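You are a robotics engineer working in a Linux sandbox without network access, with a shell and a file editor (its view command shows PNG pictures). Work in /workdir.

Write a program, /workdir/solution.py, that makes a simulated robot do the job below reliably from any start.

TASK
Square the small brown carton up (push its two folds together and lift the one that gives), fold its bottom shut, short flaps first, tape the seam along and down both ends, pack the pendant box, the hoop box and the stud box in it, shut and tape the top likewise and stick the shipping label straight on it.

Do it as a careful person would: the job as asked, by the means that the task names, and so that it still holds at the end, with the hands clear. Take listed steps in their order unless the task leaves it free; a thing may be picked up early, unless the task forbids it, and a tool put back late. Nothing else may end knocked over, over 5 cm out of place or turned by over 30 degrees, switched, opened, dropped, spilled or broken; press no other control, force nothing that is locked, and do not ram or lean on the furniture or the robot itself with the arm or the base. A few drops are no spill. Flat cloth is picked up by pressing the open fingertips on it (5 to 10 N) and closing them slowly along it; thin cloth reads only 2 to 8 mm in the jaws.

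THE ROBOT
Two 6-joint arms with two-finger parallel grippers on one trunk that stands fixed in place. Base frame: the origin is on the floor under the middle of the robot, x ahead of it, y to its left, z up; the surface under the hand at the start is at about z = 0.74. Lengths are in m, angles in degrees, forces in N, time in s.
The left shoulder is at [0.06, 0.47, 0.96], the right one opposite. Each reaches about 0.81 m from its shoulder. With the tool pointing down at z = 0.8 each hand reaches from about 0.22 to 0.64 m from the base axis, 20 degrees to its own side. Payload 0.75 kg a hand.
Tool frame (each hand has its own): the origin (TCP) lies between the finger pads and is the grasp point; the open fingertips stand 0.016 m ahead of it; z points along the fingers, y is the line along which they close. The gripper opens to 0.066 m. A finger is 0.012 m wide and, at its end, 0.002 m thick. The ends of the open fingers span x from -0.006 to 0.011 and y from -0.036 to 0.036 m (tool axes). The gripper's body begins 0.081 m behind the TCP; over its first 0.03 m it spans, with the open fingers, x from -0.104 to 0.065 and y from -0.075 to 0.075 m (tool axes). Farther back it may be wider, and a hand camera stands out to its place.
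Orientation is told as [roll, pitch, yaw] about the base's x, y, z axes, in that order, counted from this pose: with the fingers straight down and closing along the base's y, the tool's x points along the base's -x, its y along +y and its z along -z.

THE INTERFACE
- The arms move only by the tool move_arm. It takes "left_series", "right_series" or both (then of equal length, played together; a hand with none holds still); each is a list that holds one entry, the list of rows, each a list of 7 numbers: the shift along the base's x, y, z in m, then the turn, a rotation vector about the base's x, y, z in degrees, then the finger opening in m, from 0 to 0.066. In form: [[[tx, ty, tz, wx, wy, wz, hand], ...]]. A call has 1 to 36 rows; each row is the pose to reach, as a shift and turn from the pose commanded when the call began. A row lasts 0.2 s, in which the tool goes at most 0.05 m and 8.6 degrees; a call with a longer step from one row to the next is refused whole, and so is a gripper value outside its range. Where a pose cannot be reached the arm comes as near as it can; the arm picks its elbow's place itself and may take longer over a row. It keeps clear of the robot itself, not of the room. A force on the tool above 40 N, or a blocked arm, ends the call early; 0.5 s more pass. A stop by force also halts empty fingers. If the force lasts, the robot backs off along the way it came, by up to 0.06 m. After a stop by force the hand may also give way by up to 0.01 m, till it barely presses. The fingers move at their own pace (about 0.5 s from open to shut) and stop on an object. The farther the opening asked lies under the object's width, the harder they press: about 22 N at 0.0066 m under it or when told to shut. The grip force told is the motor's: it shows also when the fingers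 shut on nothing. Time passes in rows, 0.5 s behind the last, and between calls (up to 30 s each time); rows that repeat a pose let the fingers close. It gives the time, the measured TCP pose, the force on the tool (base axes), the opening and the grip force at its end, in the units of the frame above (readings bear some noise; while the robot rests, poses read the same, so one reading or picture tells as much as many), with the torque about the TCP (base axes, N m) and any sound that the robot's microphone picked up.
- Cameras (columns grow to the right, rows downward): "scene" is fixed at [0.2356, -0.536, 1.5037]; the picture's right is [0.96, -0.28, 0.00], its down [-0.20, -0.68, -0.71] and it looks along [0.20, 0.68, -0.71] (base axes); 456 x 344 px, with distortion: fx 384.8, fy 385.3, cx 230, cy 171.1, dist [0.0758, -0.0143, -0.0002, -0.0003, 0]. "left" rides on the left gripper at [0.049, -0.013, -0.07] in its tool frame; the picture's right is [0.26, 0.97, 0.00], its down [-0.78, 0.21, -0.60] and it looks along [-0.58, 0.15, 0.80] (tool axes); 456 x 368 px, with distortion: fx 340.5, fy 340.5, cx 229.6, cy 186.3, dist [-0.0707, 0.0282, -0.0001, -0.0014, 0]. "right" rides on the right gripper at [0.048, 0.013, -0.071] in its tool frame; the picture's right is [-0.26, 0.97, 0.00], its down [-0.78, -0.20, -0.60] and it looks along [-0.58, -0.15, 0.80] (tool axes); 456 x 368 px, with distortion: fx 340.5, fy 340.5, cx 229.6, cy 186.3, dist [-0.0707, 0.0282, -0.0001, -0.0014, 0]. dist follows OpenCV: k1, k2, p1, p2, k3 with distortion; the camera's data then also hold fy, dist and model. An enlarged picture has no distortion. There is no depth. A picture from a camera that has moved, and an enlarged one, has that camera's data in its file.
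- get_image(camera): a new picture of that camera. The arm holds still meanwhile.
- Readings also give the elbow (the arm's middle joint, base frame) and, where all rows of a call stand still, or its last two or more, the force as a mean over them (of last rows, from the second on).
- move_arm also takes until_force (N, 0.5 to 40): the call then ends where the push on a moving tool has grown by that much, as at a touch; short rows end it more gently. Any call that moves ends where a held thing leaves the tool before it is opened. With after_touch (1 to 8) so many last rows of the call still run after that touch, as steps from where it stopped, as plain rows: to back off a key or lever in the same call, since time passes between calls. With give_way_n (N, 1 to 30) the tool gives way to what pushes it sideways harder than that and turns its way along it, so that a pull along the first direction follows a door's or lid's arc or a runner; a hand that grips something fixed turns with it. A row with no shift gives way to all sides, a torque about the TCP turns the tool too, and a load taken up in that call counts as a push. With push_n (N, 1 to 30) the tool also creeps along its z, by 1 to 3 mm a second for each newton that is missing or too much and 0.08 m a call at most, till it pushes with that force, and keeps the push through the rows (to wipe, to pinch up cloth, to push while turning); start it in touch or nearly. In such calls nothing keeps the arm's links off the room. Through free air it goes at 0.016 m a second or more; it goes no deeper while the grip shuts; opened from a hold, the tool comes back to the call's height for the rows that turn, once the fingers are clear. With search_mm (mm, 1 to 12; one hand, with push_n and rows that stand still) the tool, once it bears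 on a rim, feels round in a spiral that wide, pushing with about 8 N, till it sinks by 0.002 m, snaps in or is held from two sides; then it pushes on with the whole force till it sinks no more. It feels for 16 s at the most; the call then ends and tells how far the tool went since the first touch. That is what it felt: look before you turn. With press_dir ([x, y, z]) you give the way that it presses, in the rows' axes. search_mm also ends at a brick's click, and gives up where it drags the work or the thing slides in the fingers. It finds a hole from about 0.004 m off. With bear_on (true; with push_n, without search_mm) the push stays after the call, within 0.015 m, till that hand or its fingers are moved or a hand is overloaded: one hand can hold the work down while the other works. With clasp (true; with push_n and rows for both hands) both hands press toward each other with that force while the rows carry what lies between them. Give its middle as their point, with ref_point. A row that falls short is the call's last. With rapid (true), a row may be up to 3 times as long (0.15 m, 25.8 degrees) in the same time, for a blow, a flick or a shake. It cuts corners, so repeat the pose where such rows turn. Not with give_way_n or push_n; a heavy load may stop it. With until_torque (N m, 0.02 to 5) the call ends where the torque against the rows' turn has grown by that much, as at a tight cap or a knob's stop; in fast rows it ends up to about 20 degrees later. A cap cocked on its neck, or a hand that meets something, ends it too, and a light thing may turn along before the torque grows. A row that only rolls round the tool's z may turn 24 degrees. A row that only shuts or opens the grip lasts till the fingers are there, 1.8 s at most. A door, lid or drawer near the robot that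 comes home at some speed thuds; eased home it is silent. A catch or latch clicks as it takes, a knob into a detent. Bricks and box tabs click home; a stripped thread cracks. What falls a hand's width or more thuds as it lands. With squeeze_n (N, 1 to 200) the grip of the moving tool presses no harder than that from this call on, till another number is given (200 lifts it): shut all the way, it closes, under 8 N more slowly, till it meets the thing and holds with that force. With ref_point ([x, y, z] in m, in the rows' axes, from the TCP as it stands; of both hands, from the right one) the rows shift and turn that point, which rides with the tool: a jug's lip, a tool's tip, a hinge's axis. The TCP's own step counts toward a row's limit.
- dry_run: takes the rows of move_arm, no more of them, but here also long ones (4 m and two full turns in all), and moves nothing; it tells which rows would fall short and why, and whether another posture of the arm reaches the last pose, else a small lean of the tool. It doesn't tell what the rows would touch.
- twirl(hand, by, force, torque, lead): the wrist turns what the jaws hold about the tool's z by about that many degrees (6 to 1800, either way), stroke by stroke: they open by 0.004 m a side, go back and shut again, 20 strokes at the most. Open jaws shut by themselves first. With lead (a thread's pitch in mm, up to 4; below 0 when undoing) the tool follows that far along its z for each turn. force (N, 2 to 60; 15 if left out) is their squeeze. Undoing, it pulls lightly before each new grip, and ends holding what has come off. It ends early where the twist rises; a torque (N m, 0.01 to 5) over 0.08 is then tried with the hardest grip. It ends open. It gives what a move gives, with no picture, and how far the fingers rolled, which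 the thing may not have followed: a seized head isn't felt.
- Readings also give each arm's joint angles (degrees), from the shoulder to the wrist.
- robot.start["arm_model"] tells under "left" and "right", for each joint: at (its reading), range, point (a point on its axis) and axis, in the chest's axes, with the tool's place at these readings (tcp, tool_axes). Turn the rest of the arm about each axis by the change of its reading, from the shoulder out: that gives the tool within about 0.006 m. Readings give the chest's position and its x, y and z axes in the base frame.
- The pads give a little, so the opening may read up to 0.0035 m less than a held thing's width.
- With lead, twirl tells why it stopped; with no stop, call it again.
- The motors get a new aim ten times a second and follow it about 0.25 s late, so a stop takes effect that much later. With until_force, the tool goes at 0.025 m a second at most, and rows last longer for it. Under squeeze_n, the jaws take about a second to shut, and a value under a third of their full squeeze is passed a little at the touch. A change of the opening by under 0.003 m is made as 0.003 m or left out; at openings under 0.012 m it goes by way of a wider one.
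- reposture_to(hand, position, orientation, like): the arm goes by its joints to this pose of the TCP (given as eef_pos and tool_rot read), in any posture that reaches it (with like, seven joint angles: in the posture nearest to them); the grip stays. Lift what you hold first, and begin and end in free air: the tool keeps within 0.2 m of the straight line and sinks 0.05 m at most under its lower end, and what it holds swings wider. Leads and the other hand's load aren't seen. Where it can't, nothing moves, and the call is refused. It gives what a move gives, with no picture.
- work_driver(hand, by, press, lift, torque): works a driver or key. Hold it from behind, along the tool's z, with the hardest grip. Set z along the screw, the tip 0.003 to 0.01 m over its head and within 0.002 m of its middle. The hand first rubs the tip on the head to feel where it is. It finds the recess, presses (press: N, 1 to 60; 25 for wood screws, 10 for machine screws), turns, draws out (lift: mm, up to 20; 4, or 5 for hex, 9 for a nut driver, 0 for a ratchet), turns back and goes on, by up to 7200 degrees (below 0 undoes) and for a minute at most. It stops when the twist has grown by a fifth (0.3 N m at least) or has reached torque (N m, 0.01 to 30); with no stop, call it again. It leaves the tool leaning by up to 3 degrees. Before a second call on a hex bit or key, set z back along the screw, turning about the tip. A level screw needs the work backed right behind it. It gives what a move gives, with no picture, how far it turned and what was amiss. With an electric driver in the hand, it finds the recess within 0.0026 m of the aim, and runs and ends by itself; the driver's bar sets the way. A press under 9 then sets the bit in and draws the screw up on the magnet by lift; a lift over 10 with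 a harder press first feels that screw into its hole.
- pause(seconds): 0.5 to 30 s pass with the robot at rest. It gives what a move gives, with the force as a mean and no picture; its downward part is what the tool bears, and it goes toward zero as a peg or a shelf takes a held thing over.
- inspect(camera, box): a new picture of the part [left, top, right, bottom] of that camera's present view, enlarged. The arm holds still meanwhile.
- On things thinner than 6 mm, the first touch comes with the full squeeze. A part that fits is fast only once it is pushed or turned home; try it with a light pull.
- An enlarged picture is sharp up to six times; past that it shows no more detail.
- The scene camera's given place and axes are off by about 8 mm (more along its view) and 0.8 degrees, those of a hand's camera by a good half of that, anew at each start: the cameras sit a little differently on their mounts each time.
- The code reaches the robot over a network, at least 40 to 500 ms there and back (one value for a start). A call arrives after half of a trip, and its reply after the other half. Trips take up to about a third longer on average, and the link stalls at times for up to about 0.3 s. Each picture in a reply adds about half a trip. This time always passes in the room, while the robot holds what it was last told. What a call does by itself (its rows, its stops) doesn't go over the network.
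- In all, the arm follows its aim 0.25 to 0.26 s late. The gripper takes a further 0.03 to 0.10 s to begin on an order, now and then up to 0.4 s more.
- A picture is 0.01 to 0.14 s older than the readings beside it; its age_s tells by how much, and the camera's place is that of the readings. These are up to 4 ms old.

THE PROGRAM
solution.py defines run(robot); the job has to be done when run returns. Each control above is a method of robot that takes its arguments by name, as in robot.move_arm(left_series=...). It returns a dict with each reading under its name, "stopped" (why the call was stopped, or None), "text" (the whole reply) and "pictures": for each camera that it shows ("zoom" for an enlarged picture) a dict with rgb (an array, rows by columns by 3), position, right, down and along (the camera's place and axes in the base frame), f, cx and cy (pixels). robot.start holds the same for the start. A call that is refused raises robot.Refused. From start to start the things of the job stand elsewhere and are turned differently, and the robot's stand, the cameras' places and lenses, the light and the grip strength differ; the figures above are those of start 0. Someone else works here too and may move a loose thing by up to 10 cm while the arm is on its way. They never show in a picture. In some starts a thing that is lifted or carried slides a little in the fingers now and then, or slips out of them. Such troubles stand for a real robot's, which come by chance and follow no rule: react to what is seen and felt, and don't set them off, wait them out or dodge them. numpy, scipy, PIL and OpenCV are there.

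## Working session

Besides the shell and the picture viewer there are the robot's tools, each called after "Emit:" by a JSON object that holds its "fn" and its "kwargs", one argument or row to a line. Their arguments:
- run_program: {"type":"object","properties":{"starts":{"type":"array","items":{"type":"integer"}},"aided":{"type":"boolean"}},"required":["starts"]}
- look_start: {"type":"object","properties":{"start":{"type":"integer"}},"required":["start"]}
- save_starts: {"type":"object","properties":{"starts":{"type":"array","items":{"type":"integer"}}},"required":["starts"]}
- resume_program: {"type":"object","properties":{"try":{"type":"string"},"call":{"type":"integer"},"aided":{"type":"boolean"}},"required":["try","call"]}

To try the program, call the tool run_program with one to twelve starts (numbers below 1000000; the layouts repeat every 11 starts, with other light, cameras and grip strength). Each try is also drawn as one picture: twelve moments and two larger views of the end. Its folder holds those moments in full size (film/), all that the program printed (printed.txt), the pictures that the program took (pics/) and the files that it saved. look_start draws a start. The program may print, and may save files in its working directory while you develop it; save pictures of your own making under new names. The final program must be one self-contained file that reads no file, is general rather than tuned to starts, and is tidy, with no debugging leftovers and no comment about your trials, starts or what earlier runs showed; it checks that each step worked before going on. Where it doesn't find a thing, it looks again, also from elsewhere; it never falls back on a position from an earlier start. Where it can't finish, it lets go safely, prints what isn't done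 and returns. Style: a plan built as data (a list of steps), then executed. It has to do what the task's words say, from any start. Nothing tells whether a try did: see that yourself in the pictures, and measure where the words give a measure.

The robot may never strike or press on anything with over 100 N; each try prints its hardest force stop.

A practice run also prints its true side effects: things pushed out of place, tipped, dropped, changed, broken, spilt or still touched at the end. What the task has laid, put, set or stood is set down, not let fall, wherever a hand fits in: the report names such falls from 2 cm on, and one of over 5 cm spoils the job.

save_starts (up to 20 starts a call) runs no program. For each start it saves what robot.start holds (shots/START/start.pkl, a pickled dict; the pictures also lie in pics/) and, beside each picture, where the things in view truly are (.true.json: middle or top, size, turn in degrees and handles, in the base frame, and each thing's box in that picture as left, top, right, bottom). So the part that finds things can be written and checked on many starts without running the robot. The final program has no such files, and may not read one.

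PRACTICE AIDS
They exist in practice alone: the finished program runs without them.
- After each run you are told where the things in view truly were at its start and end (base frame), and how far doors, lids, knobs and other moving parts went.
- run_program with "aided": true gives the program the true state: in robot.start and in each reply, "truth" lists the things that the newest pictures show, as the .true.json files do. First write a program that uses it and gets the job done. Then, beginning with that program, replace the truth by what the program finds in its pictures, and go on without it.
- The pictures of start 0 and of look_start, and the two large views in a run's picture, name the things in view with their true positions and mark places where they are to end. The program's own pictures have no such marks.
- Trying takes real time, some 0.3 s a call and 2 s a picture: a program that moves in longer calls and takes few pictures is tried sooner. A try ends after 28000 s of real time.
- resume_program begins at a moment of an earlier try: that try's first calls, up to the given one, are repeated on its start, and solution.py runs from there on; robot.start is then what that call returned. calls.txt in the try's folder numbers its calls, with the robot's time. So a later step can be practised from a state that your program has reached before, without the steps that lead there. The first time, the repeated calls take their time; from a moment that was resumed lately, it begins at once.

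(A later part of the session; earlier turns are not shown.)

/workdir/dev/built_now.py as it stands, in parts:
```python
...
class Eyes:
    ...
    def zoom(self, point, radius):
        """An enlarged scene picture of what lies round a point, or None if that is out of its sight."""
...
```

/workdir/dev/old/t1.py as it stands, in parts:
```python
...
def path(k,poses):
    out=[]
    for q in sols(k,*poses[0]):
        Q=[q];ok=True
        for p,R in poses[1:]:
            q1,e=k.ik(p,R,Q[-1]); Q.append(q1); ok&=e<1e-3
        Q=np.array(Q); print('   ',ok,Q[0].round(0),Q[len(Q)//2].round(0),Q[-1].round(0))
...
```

View /workdir/pics/m.png

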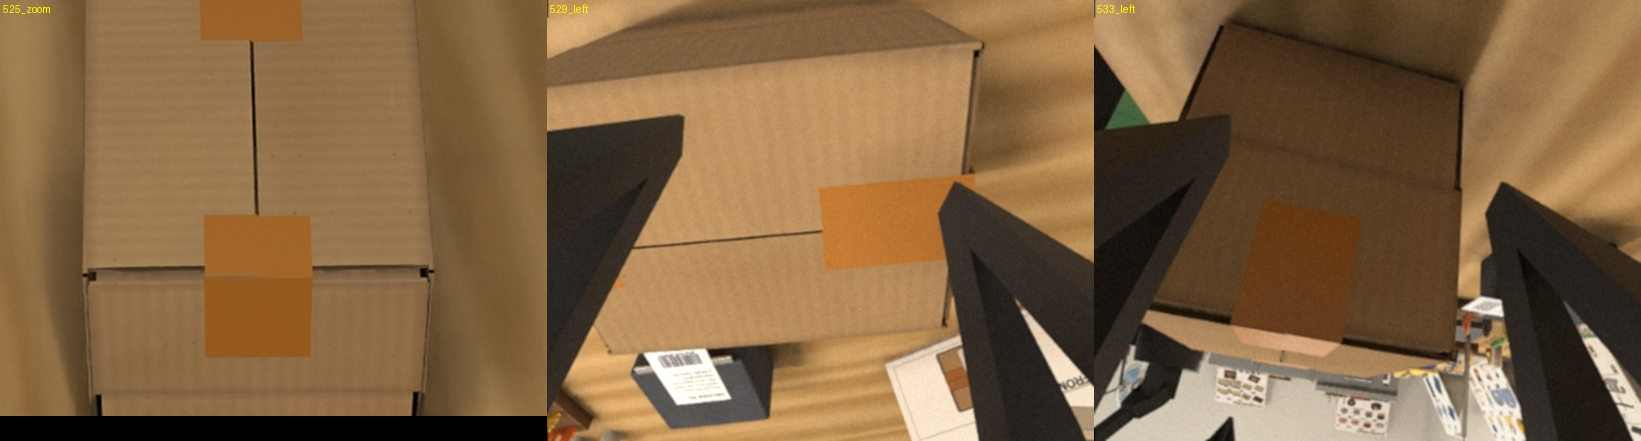

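```bash
cd /workdir; python3 - <<'E'
import glob,re
for f in sorted(glob.glob('runs/1[01]*/log.txt')):
    L=open(f).read().split('\n'); out=[]; heard=''
    for l in L:
        if 'heard' in l: heard+=''.join(w[0] for w in re.findall('rip|snap',l))
        m=re.match(r' +\d+ \[(.*?)\] F \[(.*?)\] roller \[(.*?)\] err \[(.*?)\].* th (\S+)',l)
        if m:
            a=m[1].split()
            if len(a)==5: out.append(f"{m[3].split()[0]}/{m[3].split()[2]}:F{m[2].split()[2].rstrip('.')}e{m[4].split()[2]}t{m[5]}{heard or '-'}")
            heard=''
        if "'end_tape'" in l and out and l.startswith('=='): print(f.split('/')[1].replace('_start','/'),*out); out=[]
E
```

```text
108/56 85/11:F8e-3t12r 78/12:F5e-4t14- 39/11:F5e-4t16rr -14/12:F5e-5t21rr -78/12:F5e-4t30rr
108/56 83/11:F10e-4t12r 77/12:F2e-5t14r 36/11:F2e-4t16r -18/12:F2e-5t20rr -77/12:F2e-5t31rr
108/57 87/11:F10e0t12sr 81/12:F3e-1t14- 41/12:F6e-2t16r -13/12:F5e-2t20rr -78/11:F4e-2t30rr
108/57 87/11:F11e-1t13r 79/12:F5e-1t14r 42/12:F5e-2t17r -13/12:F4e-2t20rr -75/12:F3e-3t31rr
108/59 91/12:F8e-5t14r 87/11:F4e-5t15- 41/12:F3e-6t17r -16/12:F3e-6t21rr -78/12:F2e-7t31rr
108/63 87/11:F4e-2t12- 86/11:F4e-3t14- 47/12:F6e-4t17- -11/12:F4e-5t20s -74/13:F4e-7t30-
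108/63 88/11:F8e3t13r 78/12:F6e3t13r 43/11:F7e3t17r -9/12:F7e2t20rr -70/12:F4e1t30rr
109/66 83/12:F8e1t13r 78/12:F6e1t14- 36/12:F5e0t16r -17/12:F4e0t20rr -79/12:F5e-1t30rr
109/66 83/11:F8e2t12r 79/11:F6e1t15- 39/11:F5e1t17r -12/12:F5e0t21rr -74/12:F5e-1t31rr
109/69 77/13:F6e-5t11r 69/11:F3e-5t12- 29/11:F2e-5t15- -26/12:F2e-6t19- -88/12:F3e-6t29srr
109/69 79/11:F9e-2t11r 76/11:F5e-1t13- 33/11:F4e-2t15r -18/12:F4e-2t20rr -78/11:F4e-2t30rr
109/71 82/11:F5e2t11r 74/12:F6e1t13- 36/11:F6e2t15rr -15/12:F5e1t20rr -78/12:F5e0t29rr
109/71 84/11:F7e3t12r 79/12:F5e2t13r 41/11:F5e3t16r -11/12:F7e2t20rr -72/13:F4e1t30rr
109/72 82/11:F6e-2t12- 74/12:F5e-2t14r 38/11:F4e-2t17r -17/12:F4e-3t20rr -79/13:F3e-5t30rr
109/72 82/11:F7e-2t12r 79/12:F2e-3t14r 39/11:F5e-2t16r -13/12:F5e-4t21rr -76/12:F3e-4t30rr
109/75 84/11:F6e-1t12r 78/12:F6e-2t13- 39/11:F6e-1t16r -15/12:F5e-2t20rr -77/12:F5e-3t29rr
109/76 83/12:F7e-1t12r 77/12:F6e0t14- 38/12:F5e0t16r -14/12:F4e0t20rr -76/12:F5e-1t30rr
109/76 85/11:F10e-4t12r 78/12:F4e-4t14r 38/11:F4e-4t16r -16/12:F3e-5t20rr -77/12:F4e-5t30rr
111/1002 84/11:F9e1t12r 79/12:F5e1t14r 40/11:F4e1t16r -16/12:F5e0t20rr -76/12:F5e0t31rr
111/1002 82/11:F9e-2t12r 74/12:F1e-3t13r 38/11:F4e-2t16r -16/12:F2e-3t20rr -77/11:F4e-2t30rr
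111/1003 80/11:F8e0t11r 75/12:F4e0t13r 34/11:F4e0t15r -15/12:F4e-1t20rr -81/12:F4e-2t29rr
111/1003 81/11:F7e-1t12r 77/12:F4e-2t14r 37/12:F4e-3t16r -16/12:F4e-3t20rr -76/13:F4e-5t30rr
```

```bash
cd /workdir; cat dev/aid.py; cat src/d_things.py | sed -n 150,253p
```

```text
"""practice aids: truth, marks, logs"""
import pickle, sys, glob, os, time, traceback
import numpy as np
np.set_printoptions(precision=3,suppress=True,linewidth=190)
for f in sorted(glob.glob('/workdir/src/[a-y]_*.py')): exec(compile(open(f).read(),f,'exec'))
class Dev: n=0; truth={}; gauge=(0,np.zeros(3)); data=[]; job=None; use_truth=(); finds=0; keep=True; verbose=(); show=(); tell=repr
def to_kin(t):
    t=dict(t); M=spin(Dev.gauge[0])
    for k in ('centre','top','pivot','handles'):
        if k in t: t[k]=np.array(t[k])@M.T+Dev.gauge[1]
    if 'axis' in t: t['axis']=M@t['axis']
    if 'yaw' in t: t['yaw']+=Dev.gauge[0]
    return t
def T_(name): return to_kin(Dev.truth[name])
_call=Bot.call
def call(s,name,**a):
    r=_call(s,name,**a); Dev.n+=1
    for t in r.get('truth') or []: Dev.truth[t['name'].replace('small brown ','')]=dict(t,n=Dev.n)
    for l in r['text'].split('\n'):
        if l and 'left_eef_pos' in r and not l.startswith(('left_','right_','time_s','chest','left joints allow','right joints allow','stopped: None','stops so far','taken')): print('   #',Dev.n,l[:130])
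    return r
Bot.call=call
Hand.__repr__=lambda s:f"{s.side[0]} {s.pos} lag {np.round(s.lag*1000).astype(int)} F {np.round(s.force).astype(int)} w {s.width:.4f}"
def carton_from(truth):
    E={k[7:]:v for k,v in truth.items() if k.startswith('carton ') and 'pivot' in v}
    phi=[(180-v['now'] if k=='back wall' else v['now']) for k,v in E.items() if 'wall' in k]
    phi=phi[0] if phi else 90.
    c,s=cos(phi),sin(phi); a=np.array([0.1,0,0]); b=0.075*np.array([c,0,s]); v=np.array([0,1.,0]); n=np.array([s,0,-c])
    M={'right wall':(a-b,-v),'back wall':(a+b,-v),'left wall':(b-a,-v)}
    for nm,sg in (('bottom',-1),('top',1)):
        M[f'front {nm} flap']=(-b+sg*0.0457*v-[0,0,0.0015],sg*a/0.1); M[f'back {nm} flap']=(b+sg*0.0457*v+[0,0,0.002],-sg*a/0.1)
        M[f'left {nm} flap']=(-a+sg*0.0418*v-0.002*n,-sg*b/0.075); M[f'right {nm} flap']=(a+sg*0.0418*v+0.002*n,sg*b/0.075)
    P=np.array([M[k][0] for k in E]); Q=np.array([E[k]['pivot'] for k in E])
    R=Rotation.align_vectors(np.vstack([Q-Q.mean(0),[0.03*np.array(E[k]['axis']) for k in E]]),np.vstack([P-P.mean(0),[0.03*M[k][1] for k in E]]))[0].as_matrix()
    return Q.mean(0)-R@P.mean(0),R,phi,{k:v['now'] for k,v in E.items() if 'flap' in k}
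def true_carton():
    n=max(v['n'] for k,v in Dev.truth.items() if k.startswith('carton') and 'pivot' in v)
    return carton_from({k:to_kin(v) for k,v in Dev.truth.items() if v['n']>=n-2})
def true_values(th):
    if isinstance(th,Box): t=T_(th.name); return np.r_[t['centre'][:2],th.values[2]+wrap(t['yaw']-th.values[2],180)]
    if isinstance(th,Label): t=T_('shipping label'); return np.r_[t['centre'][:2],th.values[2]+wrap(t['yaw']+90-th.values[2],180)]
    if isinstance(th,Gun): t=T_('red tape gun'); return np.r_[(t['centre']+spin(t['yaw'])@[.0335,.01,0])[:2],t['yaw']]
    o,R,phi,fl=true_carton()
    if isinstance(th,Blank): return np.r_[(o-R@(0.075*np.array([cos(phi),0,sin(phi)])))[:2],heading(R[:,0]),phi]
    end='top' if R[2,1]>0 else 'bottom'; su=np.sign(R[:,0]@th.axes[:,0]); sn=np.sign(R[:,2]@np.cross(UP,su*R[:,0]))
    names=['left','right'][::int(su)]+['front','back'][::int(sn)]
    return np.r_[o[:2],heading(su*R[:,0]),phi if su*sn>0 else 180-phi,[fl.get(f'{k} {end} flap',np.nan) for k in names]]
def C(tag='',look=True):
    """prints the true state of the carton"""
    if 'FAKE' in globals(): return
    if look: Dev.job.bot.call('get_image',camera='scene')
    try: o,R,phi,fl=true_carton()
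    except Exception: return print('  ',tag,'no truth')
    tip=np.degrees(np.arccos(abs(R[2]).max())); print(f" {tag} c",o,f'yaw {heading(R[:,0]):.0f}'+f' tip {tip:.0f}'*int(tip>1.5)+f' phi {phi:.0f}',' '.join(f"{k[0]}{k.split()[1][0].replace('b','B')}:{v:.0f}" for k,v in sorted(fl.items()) if abs(v)>2.5))
def Z(point,radius):
    if 'FAKE' not in globals(): Dev.job.eyes.zoom(np.array(point),radius)
def flat(v): return {k:(x.side if k=='hand' and x else x) for k,x in v.__dict__.items() if k not in('tones','slopes','hues')}
def watch(cls):
    inner=cls.update
    def update(th,views,*a,**k):
        before=dict(th.__dict__); t=time.process_time(); ok=inner(th,views,*a,**k)
        try: tv=true_values(th)
        except Exception: tv=None
        Dev.finds+=1
        if Dev.keep and len(views)<10: pickle.dump(dict(cls=type(th).__name__,before=before,views=[flat(v) for v in views],true=tv,found=th.values),open(f'find_{Dev.finds:03d}.pkl','wb'))
        if len(views)<10:
            e='' if tv is None else np.round(np.nan_to_num(np.r_[(th.values-tv)[:2]*1000,wrap((th.values-tv)[2:])])).astype(int).tolist()
            print(f"  f{Dev.finds} {th.name[:6]} {''.join(v.hand.side[0] if v.hand else 's' for v in views)} q{th.quality:.2f}{'' if ok else ' NOT FOUND'}",th.values[:2],np.round(th.values[2:]).astype(int).tolist(),'err',e,f'{time.process_time()-t:.0f}s')
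        if type(th).__name__ in Dev.use_truth and tv is not None: th.values=np.where(np.isnan(tv),th.values,tv); return True
        return ok
    cls.update=update
if 'FAKE' not in globals():
    watch(Thing); Label.update=(lambda u:lambda th,*a,**k:(u(th,*a,**k),len(a[0])<10 and print('   refined',(th.values-true_values(th))*[1000,1000,1]))[0])(Label.update); _rf=Carton.read_fold
    def rf(th,v,k,*a):
        _rf(th,v,k,*a)
        try: print(f'  fold {k}: {th.folds[k]:.0f} true {true_values(th)[4+k]:.0f}')
        except Exception: print(f'  fold {k}: {th.folds[k]:.0f}')
    Carton.read_fold=rf
_play=Bot.play
def play_(s,tracks,*a,**o):
    ok=_play(s,tracks,*a,**o)
    st=[f for f in traceback.extract_stack() if '/src/' in f.filename]; names={f.name for f in st}
    if names&set(Dev.verbose) and not names&{"touch","feel","settle","travel"} and 'FAKE' not in globals():
        f=[f for f in st if '/a_' not in f.filename][-1]; C(f'{Dev.n} {f.name[:6]}:{f.lineno} '+' '.join(map(Dev.tell,tracks))+' |')
    return ok
Bot.play=play_
_hop=Bot.hop; _mj=Bot.move_joints
def mj(s,h,goal):
    n=Dev.n; t=time.process_time(); q=h.q; _mj(s,h,goal)
    if time.process_time()-t>0.3 and 'plan' in Dev.show: print('   plan',[f.name for f in traceback.extract_stack() if '/src/' in f.filename][:2],h.side,q.round(),goal.round(),Dev.n-n,'hops %.1fs'%(time.process_time()-t))
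Bot.move_joints=mj
def after(cls,name):
    inner=getattr(cls,name)
    def f(s,h,*a,**k):
        n=Dev.n; r=inner(s,h,*a,**k)
        if {f.name for f in traceback.extract_stack()}&set(Dev.verbose): C(f'{Dev.n} {name}({Dev.n-n}) {h} |')
        return r
    setattr(cls,name,f)
after(Bot,'touch'); after(Job,'feel'); after(Bot,'settle')
_pl=View.place
def pl(v,e):
    if not any(v is w for w in Dev.views): Dev.views=Dev.views[-3:]+[v]
    return _pl(v,e)
View.place=pl; Dev.views=[]
def draw(views,solids,name):
    out=[]
    for v in views:
        im=cv2.resize(v.rgb,None,fx=1.5,fy=1.5,interpolation=cv2.INTER_CUBIC)
        for p in v.project(Edges(solids,v.eye,0.003).points(corners_of(solids))): cv2.circle(im,tuple(((p+.5)*1.5-.5).clip(-999,9999).round().astype(int)),1,(0,255,255),-1)
        out.append(cv2.copyMakeBorder(im,0,560-im.shape[0],0,0,0))
    cv2.imwrite(f'{name}_{Dev.n}.png',np.hstack(out)[...,::-1]); pickle.dump([flat(v) for v in views],open(f'{name}_{Dev.n}.pkl','wb'))
def G_(tag=''):
    """prints where the roller truly is"""
    if 'FAKE' in globals(): return
    J=Dev.job; hub,A=J.held_gun(); t=T_('red tape gun'); c=t['centre']; h=t['handles'][0]
    def res(x):
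        R=turn(x)@A
        return np.r_[(c+R@[-0.0934,-0.017,0]-h)/0.0005,(np.degrees(np.arccos(R[2,2]))-t['tilt'])/0.4,wrap(heading(R[:,0])-t['yaw'])*np.hypot(R[0,0],R[1,0])/0.5,x/4]
    x=least_squares(res,np.zeros(3),loss='soft_l1').x; G=turn(x)@A; r=c+G@(ROLLER+[.0335,.01,0]); K=J.carton
    print('  ',tag,'roller',np.round(1000*(r-K.centre-0.006*UP)@K.axes).astype(int),'err',np.round(1000*(hub+A@ROLLER-r)@K.axes).astype(int),(-x@K.axes).round().astype(int),'th %.0f'%atan(G[:,0]@K.axes[:,0],-G[2,0]),'axis u,z',np.degrees(G[:,2]@K.axes)[[0,2]].round().astype(int))
if hasattr(Job,'sight_gun'):
    _sg=Job.sight_gun
    def sg(s,v,sp):
        if 'FAKE' in globals(): return
        _sg(s,v,sp); draw([v],placed(GUN,*s.held_gun()),'gun'); G_('sight grip %s tau %.0f'%(s.gun_grip[0],atan(s.gun_grip[1][0,2],-s.gun_grip[1][2,2])))
    _tg=Job.take_gun
    def tg(s):
        _tg(s)
        if 'FAKE' not in globals(): s.eyes.look(s.left); G_('taken, grip %.0f'%s.left.reading('grip_force'))
    Job.take_gun=tg; Job.sight_gun=sg; _roll=Job.roll
    def roll(s,*a):
        _roll(s,*a)
        if 'roll' in Dev.show and 'FAKE' not in globals(): Z(s.on_carton(a[-1][0]*.8,0,0.05),0.2); G_(f'{Dev.n} {np.round(a[-1],3)} F {s.left.force.round()}')
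    Job.roll=roll
KEYS=('command','way','sag','w','p','R','q','offset','load','taken')
def freeze(x):
    if isinstance(x,(Thing,Block)): return ('obj',type(x).__name__,dict(x.__dict__))
    if isinstance(x,Hand): return ('hand',x.side)
    if isinstance(x,dict): return {k:freeze(v) for k,v in x.items()}
    if isinstance(x,tuple): return tuple(map(freeze,x))
    return x
def thaw(x,job):
    if isinstance(x,tuple) and x and isinstance(x[0],str) and x[0]=='obj': o=object.__new__(globals()[x[1]]); o.__dict__.update(x[2]); return o
    if isinstance(x,tuple) and x and isinstance(x[0],str) and x[0]=='hand': return getattr(job,x[1])
    if isinstance(x,dict): return {k:thaw(v,job) for k,v in x.items()}
    if isinstance(x,tuple): return tuple(thaw(v,job) for v in x)
    return x
def key(last): return '%.2f_%.4f_%.4f'%(last['time_s'],last['left_eef_pos'][0],last['right_eef_pos'][1])
def mark(job,k):
    pickle.dump(dict(k=k,dev={a:getattr(Dev,a) for a in('n','truth','gauge','finds')},errors=job.eyes.errors,blocks=freeze(B.blocks),job=freeze({a:v for a,v in job.__dict__.items() if a not in('bot','eyes','hands','left','right')}),**{h.side:{a:getattr(h,a) for a in KEYS} for h in B.hands}),open(f'mark_{k:02d}_{key(B.last)}.pkl','wb'))
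def restore(job,f):
    d=pickle.load(open(f,'rb')); d['dev']['n']+=Dev.n
    for a,v in d['dev'].items(): setattr(Dev,a,v)
    job.__dict__.update(thaw(d['job'],job)); job.bot.blocks=thaw(d['blocks'],job); job.eyes.errors=d['errors']; job.eyes.whole.place(d['errors'])
    for h in job.hands:
        h.__dict__.update(d[h.side])
        if not len(h.load): h.load=NOTHING
    for b in job.bot.blocks.values(): b.centre=np.atleast_2d(b.centre)[:,:2]; b.axes=b.axes[:2,:2]
    for n,b in job.boxes.items(): b.hue=BOX_HUES[n]
    job.left.taken=job.left.taken or (getattr(job,'gun_taken',None) if len(job.left.load) else None)
    return d['k']+1
def set_gauge(job):
    th=[*job.boxes.values(),job.label,job.gun,job.blank]; P=np.array([true_values(t) for t in th[:5]]); Q=np.array([t.values[:2] for t in th[:5]]); P=P[:,:2]
    a,b=P-P.mean(0),Q-Q.mean(0); ang=atan((a[:,0]*b[:,1]-a[:,1]*b[:,0]).sum(),(a*b).sum()); Dev.gauge=ang,np.r_[Q.mean(0)-spin(ang)[:2,:2]@P.mean(0),0]
    print('gauge %.1f'%ang,Dev.gauge[1],*[f'| {t.name[:4]} q{t.quality:.2f} {1000*norm((t.values-true_values(t))[:2]):.0f}mm {wrap((t.values-true_values(t))[2]):.0f}d' for t in th])
def run(robot):
    if 'FAKE' in globals(): return run_(robot)
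    out=sys.stdout; sys.stdout=open('log.txt','w',buffering=1)
    try: run_(robot)
    finally: sys.stdout=out; print(*[l[:200] for l in open('log.txt').read().split('\n') if l.startswith(('STOP','RETRY','END'))],sep='\n')
def run_(robot):
    job=Dev.job=Job(robot); first=0
    if robot.start['time_s']>0 and 'FAKE' not in globals():
        me=np.array([float(x) for x in key(robot.start).split('_')]); F=sorted(glob.glob('/workdir/runs/*/mark_[0-9]*.pkl'))[::-1]
        D=[abs((np.array([float(x) for x in f[:-4].split('_')[-3:]])-me)*[1,300,300]).sum() for f in F]
        print('resumed',F[int(np.argmin(D))][14:36],'%.2f'%min(D)); first=restore(job,F[int(np.argmin(D))]); first=FIRST or first
    k=first; tries={}
    while k<min(len(STEPS),UNTIL+1):
        try: getattr(job,STEPS[k][1])(*STEPS[k][2:])
        except Exception as e:
            st=STEPS[k][0]; tries[st]=tries.get(st,0)+1; end=not isinstance(e,Failed) or tries[st]>=Dev.attempts or 'FAKE' in globals()
            print('STOP' if end else 'RETRY',Dev.n,STEPS[k][1:],repr(e)[:130],*[f'{os.path.basename(f.filename)[0]}:{f.lineno}' for f in traceback.extract_tb(e.__traceback__)[1:] if '/src/' in f.filename]); C()
            if end: return
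            if not job.tape_runs: job.let_go()
            k=[s[0] for s in STEPS].index(st); continue
        if k==0:
            if Dev.truth: set_gauge(job)
            print('edge %.3f'%job.edge,'tip',job.label.tip[:2],'leaflet %.2f display %.2f'%(job.bot.blocks['leaflet'].centre[0,0]-.25,job.bot.blocks['display'].centre[0,0]-.2))
        mark(job,k)
        if STEPS[k][1] in('pack','stick_label') and 'FAKE' not in globals(): C(); (B_ if STEPS[k][1]=='pack' else L_)()
        k+=1
    print('END t %.0f'%job.bot.last['time_s'])
STEPS=[(n,*s) for n,(w,ss) in enumerate(PLAN) for s in ss]; Dev.attempts=3
def S_(name,nth=0): return [k for k,s in enumerate(STEPS) if s[1]==name][nth]
UNTIL=99; FIRST=None
def why(bot,hand,poses,ignore=(),margin=0.008):
    dense=densify([(poses[0][0],poses[0][1],0)],[poses],0.03,8)[0]; qs=hand.postures(*poses[0][:2])
    if not qs: print('   why: no ik at first pose',poses[0][0])
    for q in qs:
        path=np.array(hand.follow(q,dense)); m,r=hand.balls(path)
        c={n:(round(1000*d.min()),*map(int,np.unravel_index(d.argmin(),d.shape))) for n,b in bot.blocks.items() if n not in ignore for d in [b.distance(m)-r] if d.min()<margin}
        print('   why:',hand.side,len(path),'of',len(dense),'q',path.min(0).round(),path.max(0).round(),c)
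_tr=Bot.travel
def tr(s,h,poses,*a):
    if s.posture_for(h,poses,*a) is None: why(s,h,poses,*a)
    return _tr(s,h,poses,*a)
Bot.travel=tr
_ap=Bench.approach
def ap(s,thing,route,options,ignore=(),**k):
    if 'why' in Dev.show and s.choose(route,options,(thing.name,*ignore)) is None:
        for o in options[:4]: why(s.bot,o[0],route(*o),(thing.name,*ignore))
    return _ap(s,thing,route,options,ignore,**k)
Bench.approach=ap
def B_(tag=''):
    """prints the boxes in the carton's axes"""
    if 'FAKE' in globals(): return
    J=Dev.job; K=J.carton
    print('  ',tag,*[f"| {n[:4]} {np.round(1000*((t['centre']-at_height(K.centre,TABLE))@K.axes)).astype(int)} y{wrap(t['yaw']-K.values[2]-90,180):.0f} t{t['tilt']} a{Dev.n-t['n']}" for n in J.boxes for t in [T_(n)] if norm((t['centre']-K.centre)[:2])<.2])
def L_(tag=''):
    if 'FAKE' in globals(): return
    K=Dev.job.carton; t=T_('shipping label'); print('  ',tag,'label',np.round(1000*(t['centre']-K.centre-.006*UP)@K.axes).astype(int),'yaw %.1f'%wrap(t['yaw']+90-K.values[2],180),t['tilt'],t.get('foot_top_z'),'a',Dev.n-t['n'])
        self.name, self.values, self.length = 'label', values, length

    def shape(self, values):
        solid = slab(LABEL[0] / 2 - np.array([self.length, 0]), LABEL[1] * np.array([-0.5, 0.5]), (-0.0005, 0))
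        return placed([solid], at_height(values, self.level), spin(values[2]))


class Gun(Thing):
    level, hue, patch, radius, turns = GUN_LEVEL + 0.026, RED, (0.024, 0.024), 0.17, np.arange(-180, 180, 5.0)

    def shape(self, values):
        return placed(GUN, at_height(values, GUN_LEVEL), spin(values[2]))


class Blank(Thing):
    """The carton on its side: x, y and yaw of the wall on the table, and the angle at which the next one rises."""
    radius, enough, sure, spread = 0.23, 0.42, 0.6, [0.01, 0.01, 5, 3]

    @property
    def hinge(self):
        """The middle of the right edge of the wall on the table."""
        return self.centre + HALF_LONG * self.axes[:, 0] + CARD / 2 * UP

    def shape(self, values):
        axes = np.c_[toward(values[2]), UP, toward(values[2] - 90)]
        middle = at_height(values, TABLE + CARD) + axes @ (HALF_WIDE * toward(values[3]))
        return placed(carton_solids(values[3], None, True), middle, axes)

    def around(self, views):
        if self.values[3] < 10:
            return [self.best(views, self.values, 0.12, np.arange(-60, 61, 3.0), 0.006, 3)]
        return [self.best(views, np.r_[self.values[:3], rise], 0.12, np.arange(-12, 13, 4.0), 0.006, 1) for rise in range(4, 95, 8)]

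    def anywhere(self, views):
        if self.values[3] > 10:
            return [self.best(views, np.r_[self.values[:3], rise], 0.2, np.arange(-36, 37, 6.0), 0.008, 1) for rise in range(4, 95, 8)]

        def outline(values):
            return placed([slab((-0.177, 0.177), (-0.12, 0.12), (0, 2 * CARD))], at_height(values, TABLE), spin(values[2]))

        patch, results = np.array([0.42, 0.15, TABLE]), []
        for x, y, yaw in sweep(self.facing(views, patch), outline, patch * [1, 1, 0], 0.24, np.arange(0, 180, 3.0), 0.008):
            for way in (yaw, yaw - 180):
                guess = np.r_[[x, y] - HALF_WIDE * toward(way)[:2], way, 2]
                results.append(self.best(views, guess, 0.009, np.arange(-3, 4, 1.5), 0.003, 1))
        return results


class Carton(Thing):
    """The carton on end: x, y and yaw, the angle of its corners, and how far the four upper flaps are folded."""
    radius, stray, enough, sure, spread = 0.17, 0.048, 0.28, 0.45, [0.01, 0.01, 5, 4, 6, 6, 6, 6]
    legs = True     # the lower flaps are still open, and it stands on them

    @property
    def middle(self):
        return at_height(self.values, TABLE + LONG_RIM + (FLAP if self.legs else CARD / 2))

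    @property
    def level(self):
        return self.middle[2] + SHORT_RIM

    @property
    def folds(self):
        return self.values[4:]

    def shape(self, values):
        return placed(carton_solids(values[3], values[4:], self.legs), at_height(values, self.middle[2]), spin(values[2]))

    def around(self, views):
        return [self.best(views, self.values, 0.12, np.arange(-36, 37, 4.0), 0.006, 3)]

    def anywhere(self, views):
        return [self.best(views, self.values, 0.2, np.arange(-90, 90, 5.0), 0.008, 4)]

    def recognise(self, views, states):
        """Finds which of several states the flaps are in, and how far the long ones are folded."""
        fits = [self.best(views, np.r_[self.values[:4], folds], self.stray, np.arange(-9, 10, 3.0), self.stray / 8) for folds in states]
        self.values = max(fits, key=lambda pair: pair[0])[1]
        if self.folds[2] > 15:
            for k in (2, 3):
                self.read_fold(views, k, 0, 70)

    def read_fold(self, views, k, low, high, trust=0):
        """Finds how far a flap is folded, between two bounds. With trust, only plain edges overrule what is expected."""
        def shown(angle):
            self.values[4 + k] = angle
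            solids = self.shape(self.values)
            return sum((trace(view, solids, 0.0025, True, [4 + k])[4] - 0.3).sum() for view in views) + trust * (abs(angle - expected) < 8)

        self.values, expected = self.values.copy(), self.folds[k]
        self.values[4 + k] = max(np.arange(low, high + 1, 2.5), key=shown)


def table_edge(wood):
    """How far ahead of the robot the table begins, given a map of where wood shows."""
    profile = np.percentile(wood[:45, 40:200], 70, axis=1)
    return GRID[np.flatnonzero(profile < 0.5 * np.median(profile[-8:])).max(initial=0), 0, 0]


def bare_up_to(wood, near, right, left):
    """How far ahead a strip of the table is bare."""
    x, y = GRID[:, 0, 0], GRID[0, :, 1]
    taken = (cv2.medianBlur(wood.astype(np.float32), 5)[:, (y > right) & (y < left)] < 0.25).sum(1) > 3
    return x[taken & (x > near)].min(initial=x[-1])
```

```bash
cd /workdir; python3 dev/dig.py 108/63 "'hold_top'" 0 22; echo; python3 dev/dig.py 108/57 "'hold_top'" 0 16; echo; sed -n '/hold_top/,/start_tape/p' runs/108_start63/log.txt | head -40 | grep -n heard;  sed -n '/hold_top/,/start_tape/p' runs/108_start57/log.txt | head -30| grep -n heard; python3 dev/dig.py 109/69 "'hold_top'" 0 9
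```

```text
== 15 ('hold_top',) done: call 398 t 562 rss 224
401 [.13 -.052 8. ] F [8. -17. 1.] roller [135 -9 -53] err [-8 4 -3] [0 1 1] th 8 axis u,z [-1 0]
403 [.116 -.052 8. 3. ] F [-6. 11. -10.] roller [119 -5 -49] err [-13 5 -2] [0 3 -2] th 6 axis u,z [2 0]
405 [.116 -.052 8. 6.3 ] F [-8. 13. -10.] roller [118 -1 -53] err [-24 2 2] [0 6 3] th 3 axis u,z [-4 0]
406 [.116 -.006 8. 6.3 ] F [-8. 13. -10.] roller [118 -1 -53] err [-24 2 2] [0 6 3] th 3 axis u,z [-4 0]
408 [.135 -.006 8. ] F [9. -19. 3.] roller [145 -12 -11] err [-11 3 -2] [-1 2 0] th 9 axis u,z [0 0]
410 [.13 -.052 8. ] F [8. -18. .] roller [138 -10 -57] err [-12 3 -1] [0 2 0] th 10 axis u,z [0 0]
412 [.116 -.052 8. 3. ] F [-7. 11. -9.] roller [116 -5 -50] err [-11 4 0] [0 2 1] th 5 axis u,z [-1 0]
414 [.13 -.052 8. ] F [9. -18. -.] roller [139 -1 -57] err [-12 3 0] [0 2 0] th 10 axis u,z [0 0]
416 [.116 -.052 8. 3. ] F [-8. 11. -9.] roller [117 3 -52] err [-13 4 1] [0 2 -2] th 6 axis u,z [2 0]
418 [.116 -.052 8. 7.8 ] F [-9. 12. -11.] roller [117 9 -55] err [-27 2 5] [0 7 1] th 1 axis u,z [-2 0]
419 [.116 -.006 8. 7.8 ] F [-9. 12. -11.] roller [117 9 -56] err [-27 2 6] [0 7 2] th 1 axis u,z [-2 0]
421 [.135 -.006 8. ] F [8. -18. 1.] roller [146 -4 -15] err [-12 3 0] [-1 2 0] th 9 axis u,z [-1 0]
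423 [.13 -.052 8. ] F [9. -18. .] roller [139 0 -60] err [-11 3 1] [-1 2 -1] th 9 axis u,z [1 0]
425 [.116 -.052 8. 3. ] F [-8. 13. -10.] roller [119 7 -54] err [-14 1 2] [-1 3 1] th 6 axis u,z [-1 -1]
427 [.13 -.052 8. ] F [9. -18. .] roller [137 -11 -60] err [-10 2 1] [-1 2 1] th 9 axis u,z [-1 0]
429 [.116 -.052 8. 3. ] F [-6. 11. -9.] roller [119 -5 -55] err [-14 1 3] [-1 3 1] th 6 axis u,z [-1 -1]
431 [.116 -.052 8. 7.8 ] F [-10. 14. -11.] roller [118 -2 -58] err [-28 1 8] [0 7 2] th 1 axis u,z [-3 0]
432 [.116 -.006 8. 7.8 ] F [-10. 14. -11.] roller [118 -2 -58] err [-28 1 8] [0 7 2] th 1 axis u,z [-3 0]
434 [.135 -.006 8. ] F [8. -19. 3.] roller [147 -16 -16] err [-13 3 4] [-1 2 -2] th 9 axis u,z [1 0]
436 [.13 -.052 8. ] F [7. -17. -1.] roller [140 -10 -60] err [-12 0 3] [-1 2 1] th 9 axis u,z [-1 -1]
438 [.116 -.052 8. 3. ] F [-8. 12. -10.] roller [116 -4 -56] err [-12 0 4] [-1 2 1] th 5 axis u,z [-1 -1]
440 [.13 -.052 8. ] F [7. -18. -1.] roller [140 -7 -62] err [-13 2 4] [-1 2 -1] th 9 axis u,z [1 0]

RETRY 398 ('hold_top',) Failed('a hand falls short of its aim') i:116 i:106 a:322 a:298
c [.423 .108 .861] yaw -101 phi 89 bB:32 fB:48 lB:88 rB:86
# 400 right hand out of reach, approached as far as the arm can: row 7 (row 7: the arm would meet the other arm; short by .01 m and .0
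# 400 the right wrist leant on something, up to 5 N
== 12 ('place_for_taping',) done: call 413 t 620 rss 249
f36 tape g s q.74 [.54 .519] [18] err [0, -3, 1] 0s
taken, grip 32 roller [-434 161 -124] err [-4 4 6] [3 2 -1] th -29 axis u,z [-21 42]
== 13 ('take_gun',) done: call 428 t 641 rss 249
sight grip [-.088 -.027 . ] tau 51 roller [136 18 -13] err [-1 -16 0] [-5 0 -2] th 9 axis u,z [3 -4]
sight grip [-.09 -.027 -.002] tau 57 roller [136 18 -12] err [-3 2 -3] [1 0 -2] th 9 axis u,z [3 -4]
== 14 ('raise_gun',) done: call 436 t 654 rss 249
f37 carton s q.65 [.422 .107] [-102, 90, 88, 86, 48, 32] err [-1, 0, -1, 1, 1, -1, -1, 1] 0s
f38 carton s q.41 [.423 .111] [-101, 91, 90, 90, 89, 93] err [-1, 3, 1, 1, 0, 0, 1, 3] 0s
fold 2: 90 true 88
fold 3: 90 true 90
== 15 ('hold_top',) done: call 450 t 678 rss 249
453 [.13 -.052 8. ] F [8. -18. .] roller [132 4 -55] err [-2 0 -2] [1 0 1] th 8 axis u,z [-1 1]

32:   # 502 heard: rip
34:   # 504 heard: rip
18:   # 454 heard: rip
23:   # 461 heard: snap, rip
29:   # 820 heard: rip
== 15 ('hold_top',) done: call 408 t 580 rss 164
411 [.13 -.052 8. ] F [8. -16. -1.] roller [127 5 -46] err [3 -1 -6] [-1 -1 1] th 8 axis u,z [-1 -1]
413 [.116 -.052 8. 3. ] F [-6. 9. -9.] roller [116 8 -39] err [-5 0 -6] [-1 2 -2] th 5 axis u,z [2 -1]
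415 [.116 -.052 8. 6.3 ] F [-7. 9. -10.] roller [116 13 -42] err [-19 -2 -3] [-1 6 1] th 3 axis u,z [-1 -1]
417 [.116 -.006 8. 6.3 ] F [-1. -6. -5.] roller [105 15 6] err [-12 -3 -7] [-1 5 -1] th 6 axis u,z [0 -1]
419 [.1 .022 10. ] F [8. -15. 3.] roller [102 3 29] err [-2 1 -4] [0 1 -1] th 11 axis u,z [1 0]
421 [.088 .022 12. ] F [8. -14. 2.] roller [87 9 29] err [-1 -2 -4] [-1 0 1] th 12 axis u,z [0 -1]
```

```bash
cd /workdir; f(){ sed -n "/^ *$2 \[/,/^ *$3 \[/p" runs/$1/log.txt | sed 's/  */ /g;s/\[ /[/g;s/axis u,z//' | cut -c1-130; }; grep -n '^ *[0-9]* \[' runs/108_start63/log.txt | sed -n '22,60p' | cut -c1-40 | tr '\n' ' ' | sed 's/  */ /g' | cut -c1-900; echo; sed -n '/^ *49[0-9] \[/,/end_tape/p' runs/108_start63/log.txt | head -42 | sed 's/  */ /g;s/\[ /[/g;s/axis u,z//' | cut -c1-130; echo;  sed -n '/^ *453 \[/,/start_tape/p' runs/108_start57/log.txt | head -16 | sed 's/  */ /g;s/\[ /[/g;s/axis u,z//' | cut -c1-130
```

```text
78: 440 [ 0.13 -0.052 8. ] F [ 7. 79: 442 [ 0.116 -0.052 8. 3. ] 80: 444 [ 0.116 -0.052 8. 9.3 ] 81: 445 [ 0.116 -0.006 8. 9.3 ] 82: 447 [ 0.135 -0.006 8. ] F [ 10. 97: 499 [ 0.13 -0.052 8. ] F [ 7. 98: 501 [ 0.116 -0.052 8. 3. ] 100: 503 [ 0.116 -0.052 8. 6.3 ] 102: 505 [ 0.116 -0.006 8. 6.3 ] 103: 507 [ 0.083 0.022 12. ] F [ 7 104: 509 [ 0.083 0.012 12. 0. 105: 511 [ 0.075 0.012 14. 0. 107: 515 [ 0.04 0.012 18. 0. 109: 517 [-0.01 0.012 24. 0. 110: 519 [-0.07 0.012 38. 0. 116: 529 [-0.122 -0.003 63. ] F [-0. 117: 531 [-0.13 -0.008 63. ] F [ 2. 118: 533 [-0.116 -0.008 63. -3. ] 119: 535 [-0.116 -0.008 63. -7.5 ] 120: 537 [-0.116 -0.041 63. -7.5 ] 121: 539 [-0.135 -0.041 63. ] F [-0. 122: 541 [-0.13 -0.008 63. ] F [ 1 123: 543 [-0.116 -0.008 63. -3. ] 124: 545 [-0.13 -0.008 63. ] F [-7. 125: 547 [-0.116 -0.008 63. -3. ] 127: 549 [-0.116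 -0.008 63. -9. ] 129: 551 [-0.116 -0.041 63. -9. ] 1

 499 [0.13 -0.052 8. ] F [7. -18. -2.] roller [137 -12 -51] err [-8 5 -4] [0 1 0] th 8  [0 0]
 501 [0.116 -0.052 8. 3. ] F [-6. 11. -9.] roller [118 -6 -46] err [-11 5 -3] [0 2 2] th 5  [-2 0]
 # 502 heard: rip
 503 [0.116 -0.052 8. 6.3 ] F [-6. 12. -9.] roller [117 -4 -48] err [-22 4 1] [0 5 3] th 2  [-4 0]
 # 504 heard: rip
 505 [0.116 -0.006 8. 6.3 ] F [-8. 15. -11.] roller [117 -6 -3] err [-25 5 1] [0 6 0] th 3  [-1 0]
 507 [0.083 0.022 12. ] F [7. -15. 1.] roller [93 -13 24] err [-11 6 -2] [0 2 0] th 13  [0 0]
 509 [0.083 0.012 12. 0. 10. ] F [-2. 3. 4.] roller [87 -14 11] err [-9 4 -2] [0 1 0] th 12  [0 1]
 511 [0.075 0.012 14. 0. 10. ] F [5. -14. 4.] roller [86 -19 11] err [-9 6 -3] [0 1 0] th 14  [0 1]
== 16 ('start_tape',) done: call 512 t 685 rss 224
 515 [0.04 0.012 18. 0. 10. ] F [2. -10. 6.] roller [47 -18 12] err [-10 11 -4] [2 1 1] th 17  [-2 3]
 # 516 heard: snap
 517 [-0.01 0.012 24. 0. 10. ] F [3. -8. 4.] roller [-11 -18 12] err [-6 16 -5] [4 0 -1] th 20  [-1 5]
 519 [-0.07 0.012 38. 0. 10. ] F [6. -5. 4.] roller [-74 -17 13] err [-7 17 -7] [4 1 2] th 30  [-4 4]
 f38 carton sr q0.66 [0.38 0.112] [-100, 88, 90, 90, 89, 90] err [0, 3, 0, 0, 0, 0, -1, 0] 1s
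 fold 2: 85 true 90
 fold 3: 88 true 90
== 17 ('run_tape',) done: call 527 t 704 rss 224
 # 528 heard: rip
 529 [-0.122 -0.003 63. ] F [-0. -1. -2.] roller [-124 -9 -5] err [-2 18 -7] [3 1 4] th 61  [-5 3]
 531 [-0.13 -0.008 63. ] F [2. -1. -0.] roller [-132 -14 -6] err [-2 18 -8] [3 1 4] th 62  [-4 3]
 533 [-0.116 -0.008 63. -3. ] F [2. 3. 0.] roller [-114 -17 -7] err [0 16 -5] [3 0 4] th 64  [-5 3]
 535 [-0.116 -0.008 63. -7.5 ] F [2. 6. -0.] roller [-111 -18 -17] err [8 10 7] [3 -5 1] th 63  [-3 5]
 537 [-0.116 -0.041 63. -7.5 ] F [2. 7. 0.] roller [-111 -17 -46] err [8 10 6] [4 -5 0] th 64  [-3 5]
 539 [-0.135 -0.041 63. ] F [-0. -1. -9.] roller [-149 -4 -51] err [9 9 6] [3 -5 0] th 55  [0 3]
 541 [-0.13 -0.008 63. ] F [1. 1. -10.] roller [-142 -4 -19] err [7 11 4] [3 -4 0] th 56  [0 3]
 543 [-0.116 -0.008 63. -3. ] F [1. 1. -0.] roller [-118 -13 -18] err [9 10 7] [3 -5 0] th 59  [-2 4]
 545 [-0.13 -0.008 63. ] F [-7. -2. -6.] roller [-141 8 -21] err [8 8 6] [3 -5 0] th 56  [0 3]
 547 [-0.116 -0.008 63. -3. ] F [0. 1. 0.] roller [-117 0 -18] err [7 9 6] [3 -5 0] th 59  [-1 4]
 # 548 heard: rip
 549 [-0.116 -0.008 63. -9. ] F [0. 5. -0.] roller [-106 -10 -17] err [8 10 7] [3 -5 1] th 65  [-4 5]
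 # 550 heard: rip
 551 [-0.116 -0.041 63. -9. ] F [2. 6. 1.] roller [-105 -9 -44] err [8 10 6] [3 -5 1] th 66  [-4 5]
 553 [-0.116 -0.041 50. -9. ] F [-1. 7. -10.] roller [-106 -8 -40] err [9 9 6] [3 -5 0] th 55  [-2 5]
 # 554 heard: rip
 555 [-0.116 -0.041 38. -9. ] F [2. 7. -10.] roller [-105 -10 -36] err [10 11 4] [3 -5 0] th 46  [-1 5]
 # 556 heard: snap
 557 [-0.116 -0.041 30. -9. ] F [3. 6. -11.] roller [-104 -9 -36] err [13 10 4] [2 -6 1] th 38  [-1 4]
== 18 ('end_tape',) done: call 563 t 743 rss 224

 453 [0.13 -0.052 8. ] F [8. -18. 0.] roller [132 4 -55] err [-2 0 -2] [1 0 1] th 8  [-1 1]
 # 454 heard: rip
 455 [0.116 -0.052 8. 3. ] F [-8. 12. -9.] roller [120 7 -46] err [-10 1 -1] [1 2 0] th 6  [-1 1]
 457 [0.116 -0.052 8. 6.3 ] F [-8. 9. -9.] roller [120 11 -51] err [-23 -1 2] [1 6 1] th 4  [-1 1]
 458 [0.116 -0.006 8. 6.3 ] F [-8. 9. -9.] roller [120 11 -51] err [-23 -1 2] [1 6 1] th 4  [-1 1]
 460 [0.083 0.022 12. ] F [9. -15. 3.] roller [88 4 21] err [-5 0 -1] [1 1 1] th 13  [0 1]
 # 461 heard: snap, rip
 462 [0.083 0.012 12. 0. 10. ] F [4. -8. 10.] roller [87 2 11] err [-6 1 0] [1 1 -1] th 12  [1 1]
 464 [0.075 0.012 14. 0. 10. ] F [5. -9. 3.] roller [81 -3 12] err [-6 -1 -1] [0 1 0] th 14  [0 1]
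== 16 ('start_tape',) done: call 465 t 693 rss 249
```

```bash
cd /workdir; cat runs/110_start1003/printed.txt; ls runs/110_start1003/film runs/113_start1003/pics; for s in 1000 1001 1003 1004 1005; do python3 - <<E
import glob,os
fs=sorted(glob.glob('runs/110_start$s/pics/*zoom.png'),key=lambda f:int(os.path.basename(f).split('_')[0]))
print($s,[os.path.basename(f).split('_')[0] for f in fs][18:45])
E
done
```

```text
end_tape: the tape is not cut
end_tape: the tape is not cut
end_tape: the tape is not cut
end_tape: the tape is not cut
Not done: end the tape on the top; put the tape gun back; take the label; stick the label on
runs/110_start1003/film:
00_0s.png
01_29s.png
02_77s.png
03_139s.png
04_192s.png
05_302s.png
06_417s.png
07_636s.png
08_749s.png
09_875s.png
10_1079s.png
11_1240s.png

runs/113_start1003/pics:
828_scene.json
828_scene.png
829_zoom.json
829_zoom.png
830_left.json
830_left.png
1000 ['307', '320', '329', '337', '356', '362', '375', '385', '402', '404', '418', '442', '469', '477', '491', '497', '511', '517', '553', '587', '617', '626', '641', '655', '670', '685', '694']
1001 ['271', '277', '285', '303', '317', '326', '333', '353', '360', '372', '381', '400', '402', '411', '433', '456', '464', '478', '484', '498', '504', '510', '538', '544', '574', '580', '603']
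1003 ['269', '279', '292', '297', '306', '322', '337', '346', '353', '374', '380', '393', '402', '406', '416', '433', '435', '449', '471', '494', '502', '516', '522', '536', '542', '578', '584']
1004 ['292', '297', '307', '324', '339', '348', '356', '376', '382', '395', '403', '420', '422', '434', '456', '481', '490', '503', '510', '524', '530', '563', '597', '625', '633', '647', '663']
1005 ['298', '306', '323', '338', '348', '355', '375', '381', '394', '401', '419', '421', '435', '458', '484', '492', '506', '512', '526', '532', '568', '603', '632', '640', '654', '670', '684']
```

```bash
cd /workdir; cat src/h_move.py; sed -n 60,213p src/b_sight.py | grep -n 'def \|^class' ; sed -n '/^def likeness/,/^$/p' src/*.py; sed -n '/def hues/,/def cover/p' src/b_sight.py
```

```text
# ---------------------------------------------------------------- carrying the carton

LIFT = 0.018    # the carton is carried this far over the table
SQUEEZE = 9     # and clasped with this force


def rolled(place, angle):
    """A stop for the carton on the table, rolled from its side onto its top flaps (90) or its bottom (-90):
    its middle, its axes (along, bottom to top, across) and the hands' lean toward its top."""
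    height = (LONG_RIM + (FLAP if angle > 0 else CARD / 2)) * abs(sin(angle)) + (HALF_WIDE + CARD) * cos(angle)
    return at_height(place, TABLE + height), spin(place[2]) @ turn(-angle * X), np.interp(angle, [-90, 0], [-11, 15])


def carried(stops):
    """From the first of the stops to the last, by way of all of them lifted."""
    return [stops[0], *[(middle + LIFT * UP, *rest) for middle, *rest in stops], stops[-1]]


class Carrying(Folding):
    def at_end(self, hand, stop, gap=HALF_LONG + CARD, offset=0.0, up=0.0, opening=OPEN):
        middle, axes, lean = stop
        tip = middle + axes @ [-hand.sign * gap, 0.014, offset] + up * UP
        return by_tip(tip, axes @ frame([hand.sign * cos(lean), sin(lean), 0], -Y), opening)

    def clasp(self, thing, route, offset=0.0, opening=0.012):
        """Clasps the carton by its ends between the fingertips of both hands, and takes it along a route.
        With the left hand spread and the right one nearly shut, all fingertips bear."""
        def pose(hand, stop, gap, up=0.0, force=0.0):
            at = self.at_end(hand, stop, gap, offset, up, OPEN if hand is self.left else opening)
            return hand.pressing(at, force * hand.sign * stop[1][:, 0], at[0])

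        def both(stops, gap, up=0.0, force=0.0, **options):
            self.bot.play({hand: [pose(hand, stop, gap, up, force) for stop in stops] for hand in self.hands}, **options)

        def go():
            stops = route()
            for hand in self.hands:
                self.bot.travel(hand, [pose(hand, stops[0], wall + 0.06, 0.04), *[pose(hand, stop, wall) for stop in stops]],
                                [thing.name, 'label', 'tape gun'], 0.002)
            return stops

        wall = HALF_LONG + CARD
        first, *stops = self.line_up(thing, go)
        both([first], wall + 0.04, free=True)
        both([first], wall + 0.022, free=True, step=0.01)
        both([first], wall, step=0.008)
        both([first], wall, force=SQUEEZE, step=0.008)
        both(stops[:-1], wall, force=SQUEEZE, step=0.015, swing=5)
        both(stops[-1:], wall, force=SQUEEZE, step=0.004)
        both(stops[-1:], wall, step=0.008)
        both(stops[-1:], wall + 0.02, step=0.008, free=True)
        both(stops[-1:], wall + 0.05, 0.03, step=0.012, free=True)

    def work_place(self):
        """Where both hands reach all flaps and the gun can pass: x, y and yaw."""
        return np.array([max(0.4, self.edge + 0.125), 0.122, -102])

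    def stand_up(self):
        """Stands the open carton on its top flaps, with its bottom up."""
        blank, place = self.blank, self.work_place()

        def route():
            middle = blank.centre + CARD * UP + arc(blank.values[3], blank.axes[:, 0], HALF_WIDE)
            start = np.array([max(middle[0], 0.335), place[1], -90])
            return carried([(middle, blank.axes, 15), *[rolled(start + (place - start) * angle / 90, angle) for angle in range(0, 91, 10)]])

        self.clasp(blank, route, 0.022)
        self.carton.values = np.r_[place, 90, 0, 0, 0, 0]
        self.find(self.carton)

    def turn_over(self):
        """Turns the carton onto its taped bottom. Its open flaps swing away from the robot, short of the label."""
        carton, (near, far) = self.carton, np.minimum(self.label.tip[0] - np.array([0.155, 0.11]), 0.37)

        def place(angle):
            return np.array([np.interp(angle, [-70, -20], [far, near]), 0.09, -94])

        self.clasp(carton, lambda: carried([rolled(carton.values, 90), *[rolled(place(angle), angle) for angle in range(90, -91, -10)]]))
        carton.legs, carton.values = False, np.r_[place(-90), 90, 0, 0, 0, 0]
        self.find(carton)

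    def shove(self, place):
        """Carries the carton elsewhere while it stands on its flaps, and slides it there once it stands on its bottom."""
        carton = self.carton

        def route():
            stops = [rolled(values, 90 if carton.legs else -90) for values in (carton.values, place)]
            return carried(stops) if carton.legs else [*stops, stops[-1]]

        self.clasp(carton, route, opening=0.012 if carton.legs else OPEN)
        carton.values = np.r_[place, carton.values[3:]]
        self.find(carton)

    def keep_at(self, place, leeway):
        for slack in (1, 1, 1.5, 2):
            if np.all(abs(self.carton.values[:3] - place) < slack * np.array(leeway)):
                return
            self.shove(place)
        raise Failed('the carton does not get into place')

    def place_for_folding(self):
        self.see_folds()
        self.keep_at(self.work_place(), [0.02, 0.018, 6])

    def place_for_taping(self):
        self.keep_at(self.work_place(), [0.016, 0.011, 6])

    def place_for_packing(self):
        self.keep_at(np.array([np.clip(self.label.tip[0] - 0.11, self.edge + 0.07, 0.37), -0.02, -90]), [0.02, 0.02, 7])
1:    def tones(self):
7:    def slopes(self):
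13:    def hues(self):
22:    def arms(self):
27:    def unprinted(self):
35:    def cover(self, middles, radii):
42:    def at(self, image, pixels):
47:def features(view):
58:def matches(a, b, seen_a, seen_b):
77:def sightings(views):
91:def adjust(views, errors):
96:    def misses(guess, weight):
107:    def residuals(guess):
127:class Eyes:
130:    def __init__(self, bot):
134:    def look(self, hand=None):
138:    def zoom(self, point, radius):
148:    def calibrate(self, views):
def likeness(views, points, hue, masked=False):
    """How much the pictures show a hue at each of the points, from 0 to 1."""
    total, seen, leeway = 0, 0, (0.45 if hue[0] > 0 else 0.9, 0.2, 0.2)
    for view in views:
        pixels = view.project(points)
        valid = view.shows(pixels) & ~(masked & view.at(view.arms, pixels))
        total, seen = total + valid * np.exp(-norm((view.at(view.hues, pixels) - hue) / leeway) ** 2), seen + valid
    return total / (seen + 0.3)

    def hues(self):
        """The tones set so that the wood has its known hue, which frees them of the camera's colour cast."""
        tones = self.tones[::3, ::3].reshape(-1, 3)
        wooden = (abs(tones[:, 1] - WOOD[1]) < 0.2) & (abs(tones[:, 2] - WOOD[2]) < 0.26) & (tones[:, 0] > 3.9)
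        hues = self.tones - np.float32(np.median(tones[wooden], 0) - WOOD if wooden.sum() > 200 else (4.7, 0, 0))
        hues[..., 1:] /= np.maximum(norm(hues[..., 1:]) / 0.5, 1)[..., None]
        return hues

    def arms(self):
        """Where the picture is grey and not bright over some width, as the robot is."""
        dull = (norm(self.hues[..., 1:]) < 0.24) & (self.hues[..., 0] < 0.1)
        return cv2.dilate(cv2.morphologyEx(dull.astype(np.uint8), cv2.MORPH_OPEN, np.ones((7, 7))), np.ones((7, 7))) > 0

    def unprinted(self):
        """The same view with fine dark print wiped off."""
        view = copy.copy(self)
        view.rgb = cv2.morphologyEx(self.rgb, cv2.MORPH_CLOSE, cv2.getStructuringElement(cv2.MORPH_ELLIPSE, (9, 9)))
        for name in ('tones', 'slopes', 'hues'):
            view.__dict__.pop(name, None)
        return view

    def cover(self, middles, radii):
```

```bash
cd /workdir; python3 - <<'E'
import cv2,numpy as np
fs=[('1000',442),('1001',433),('1003',471),('1004',456),('1005',458)]
import glob,os
ims=[]
for s,n in fs:
    im=cv2.imread(f'runs/110_start{s}/pics/{n}_zoom.png'); ims.append(cv2.resize(im,(300,250)))
ims2=[]
for s,n in fs:
    f=sorted(glob.glob(f'runs/110_start{s}/pics/*zoom.png'),key=lambda f:int(os.path.basename(f).split('_')[0]))[-1]
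    ims2.append(cv2.resize(cv2.imread(f),(300,250)))
cv2.imwrite('pics/m.png',np.vstack([np.hstack(ims),np.hstack(ims2)]))
E
```

```text
(no output)
```

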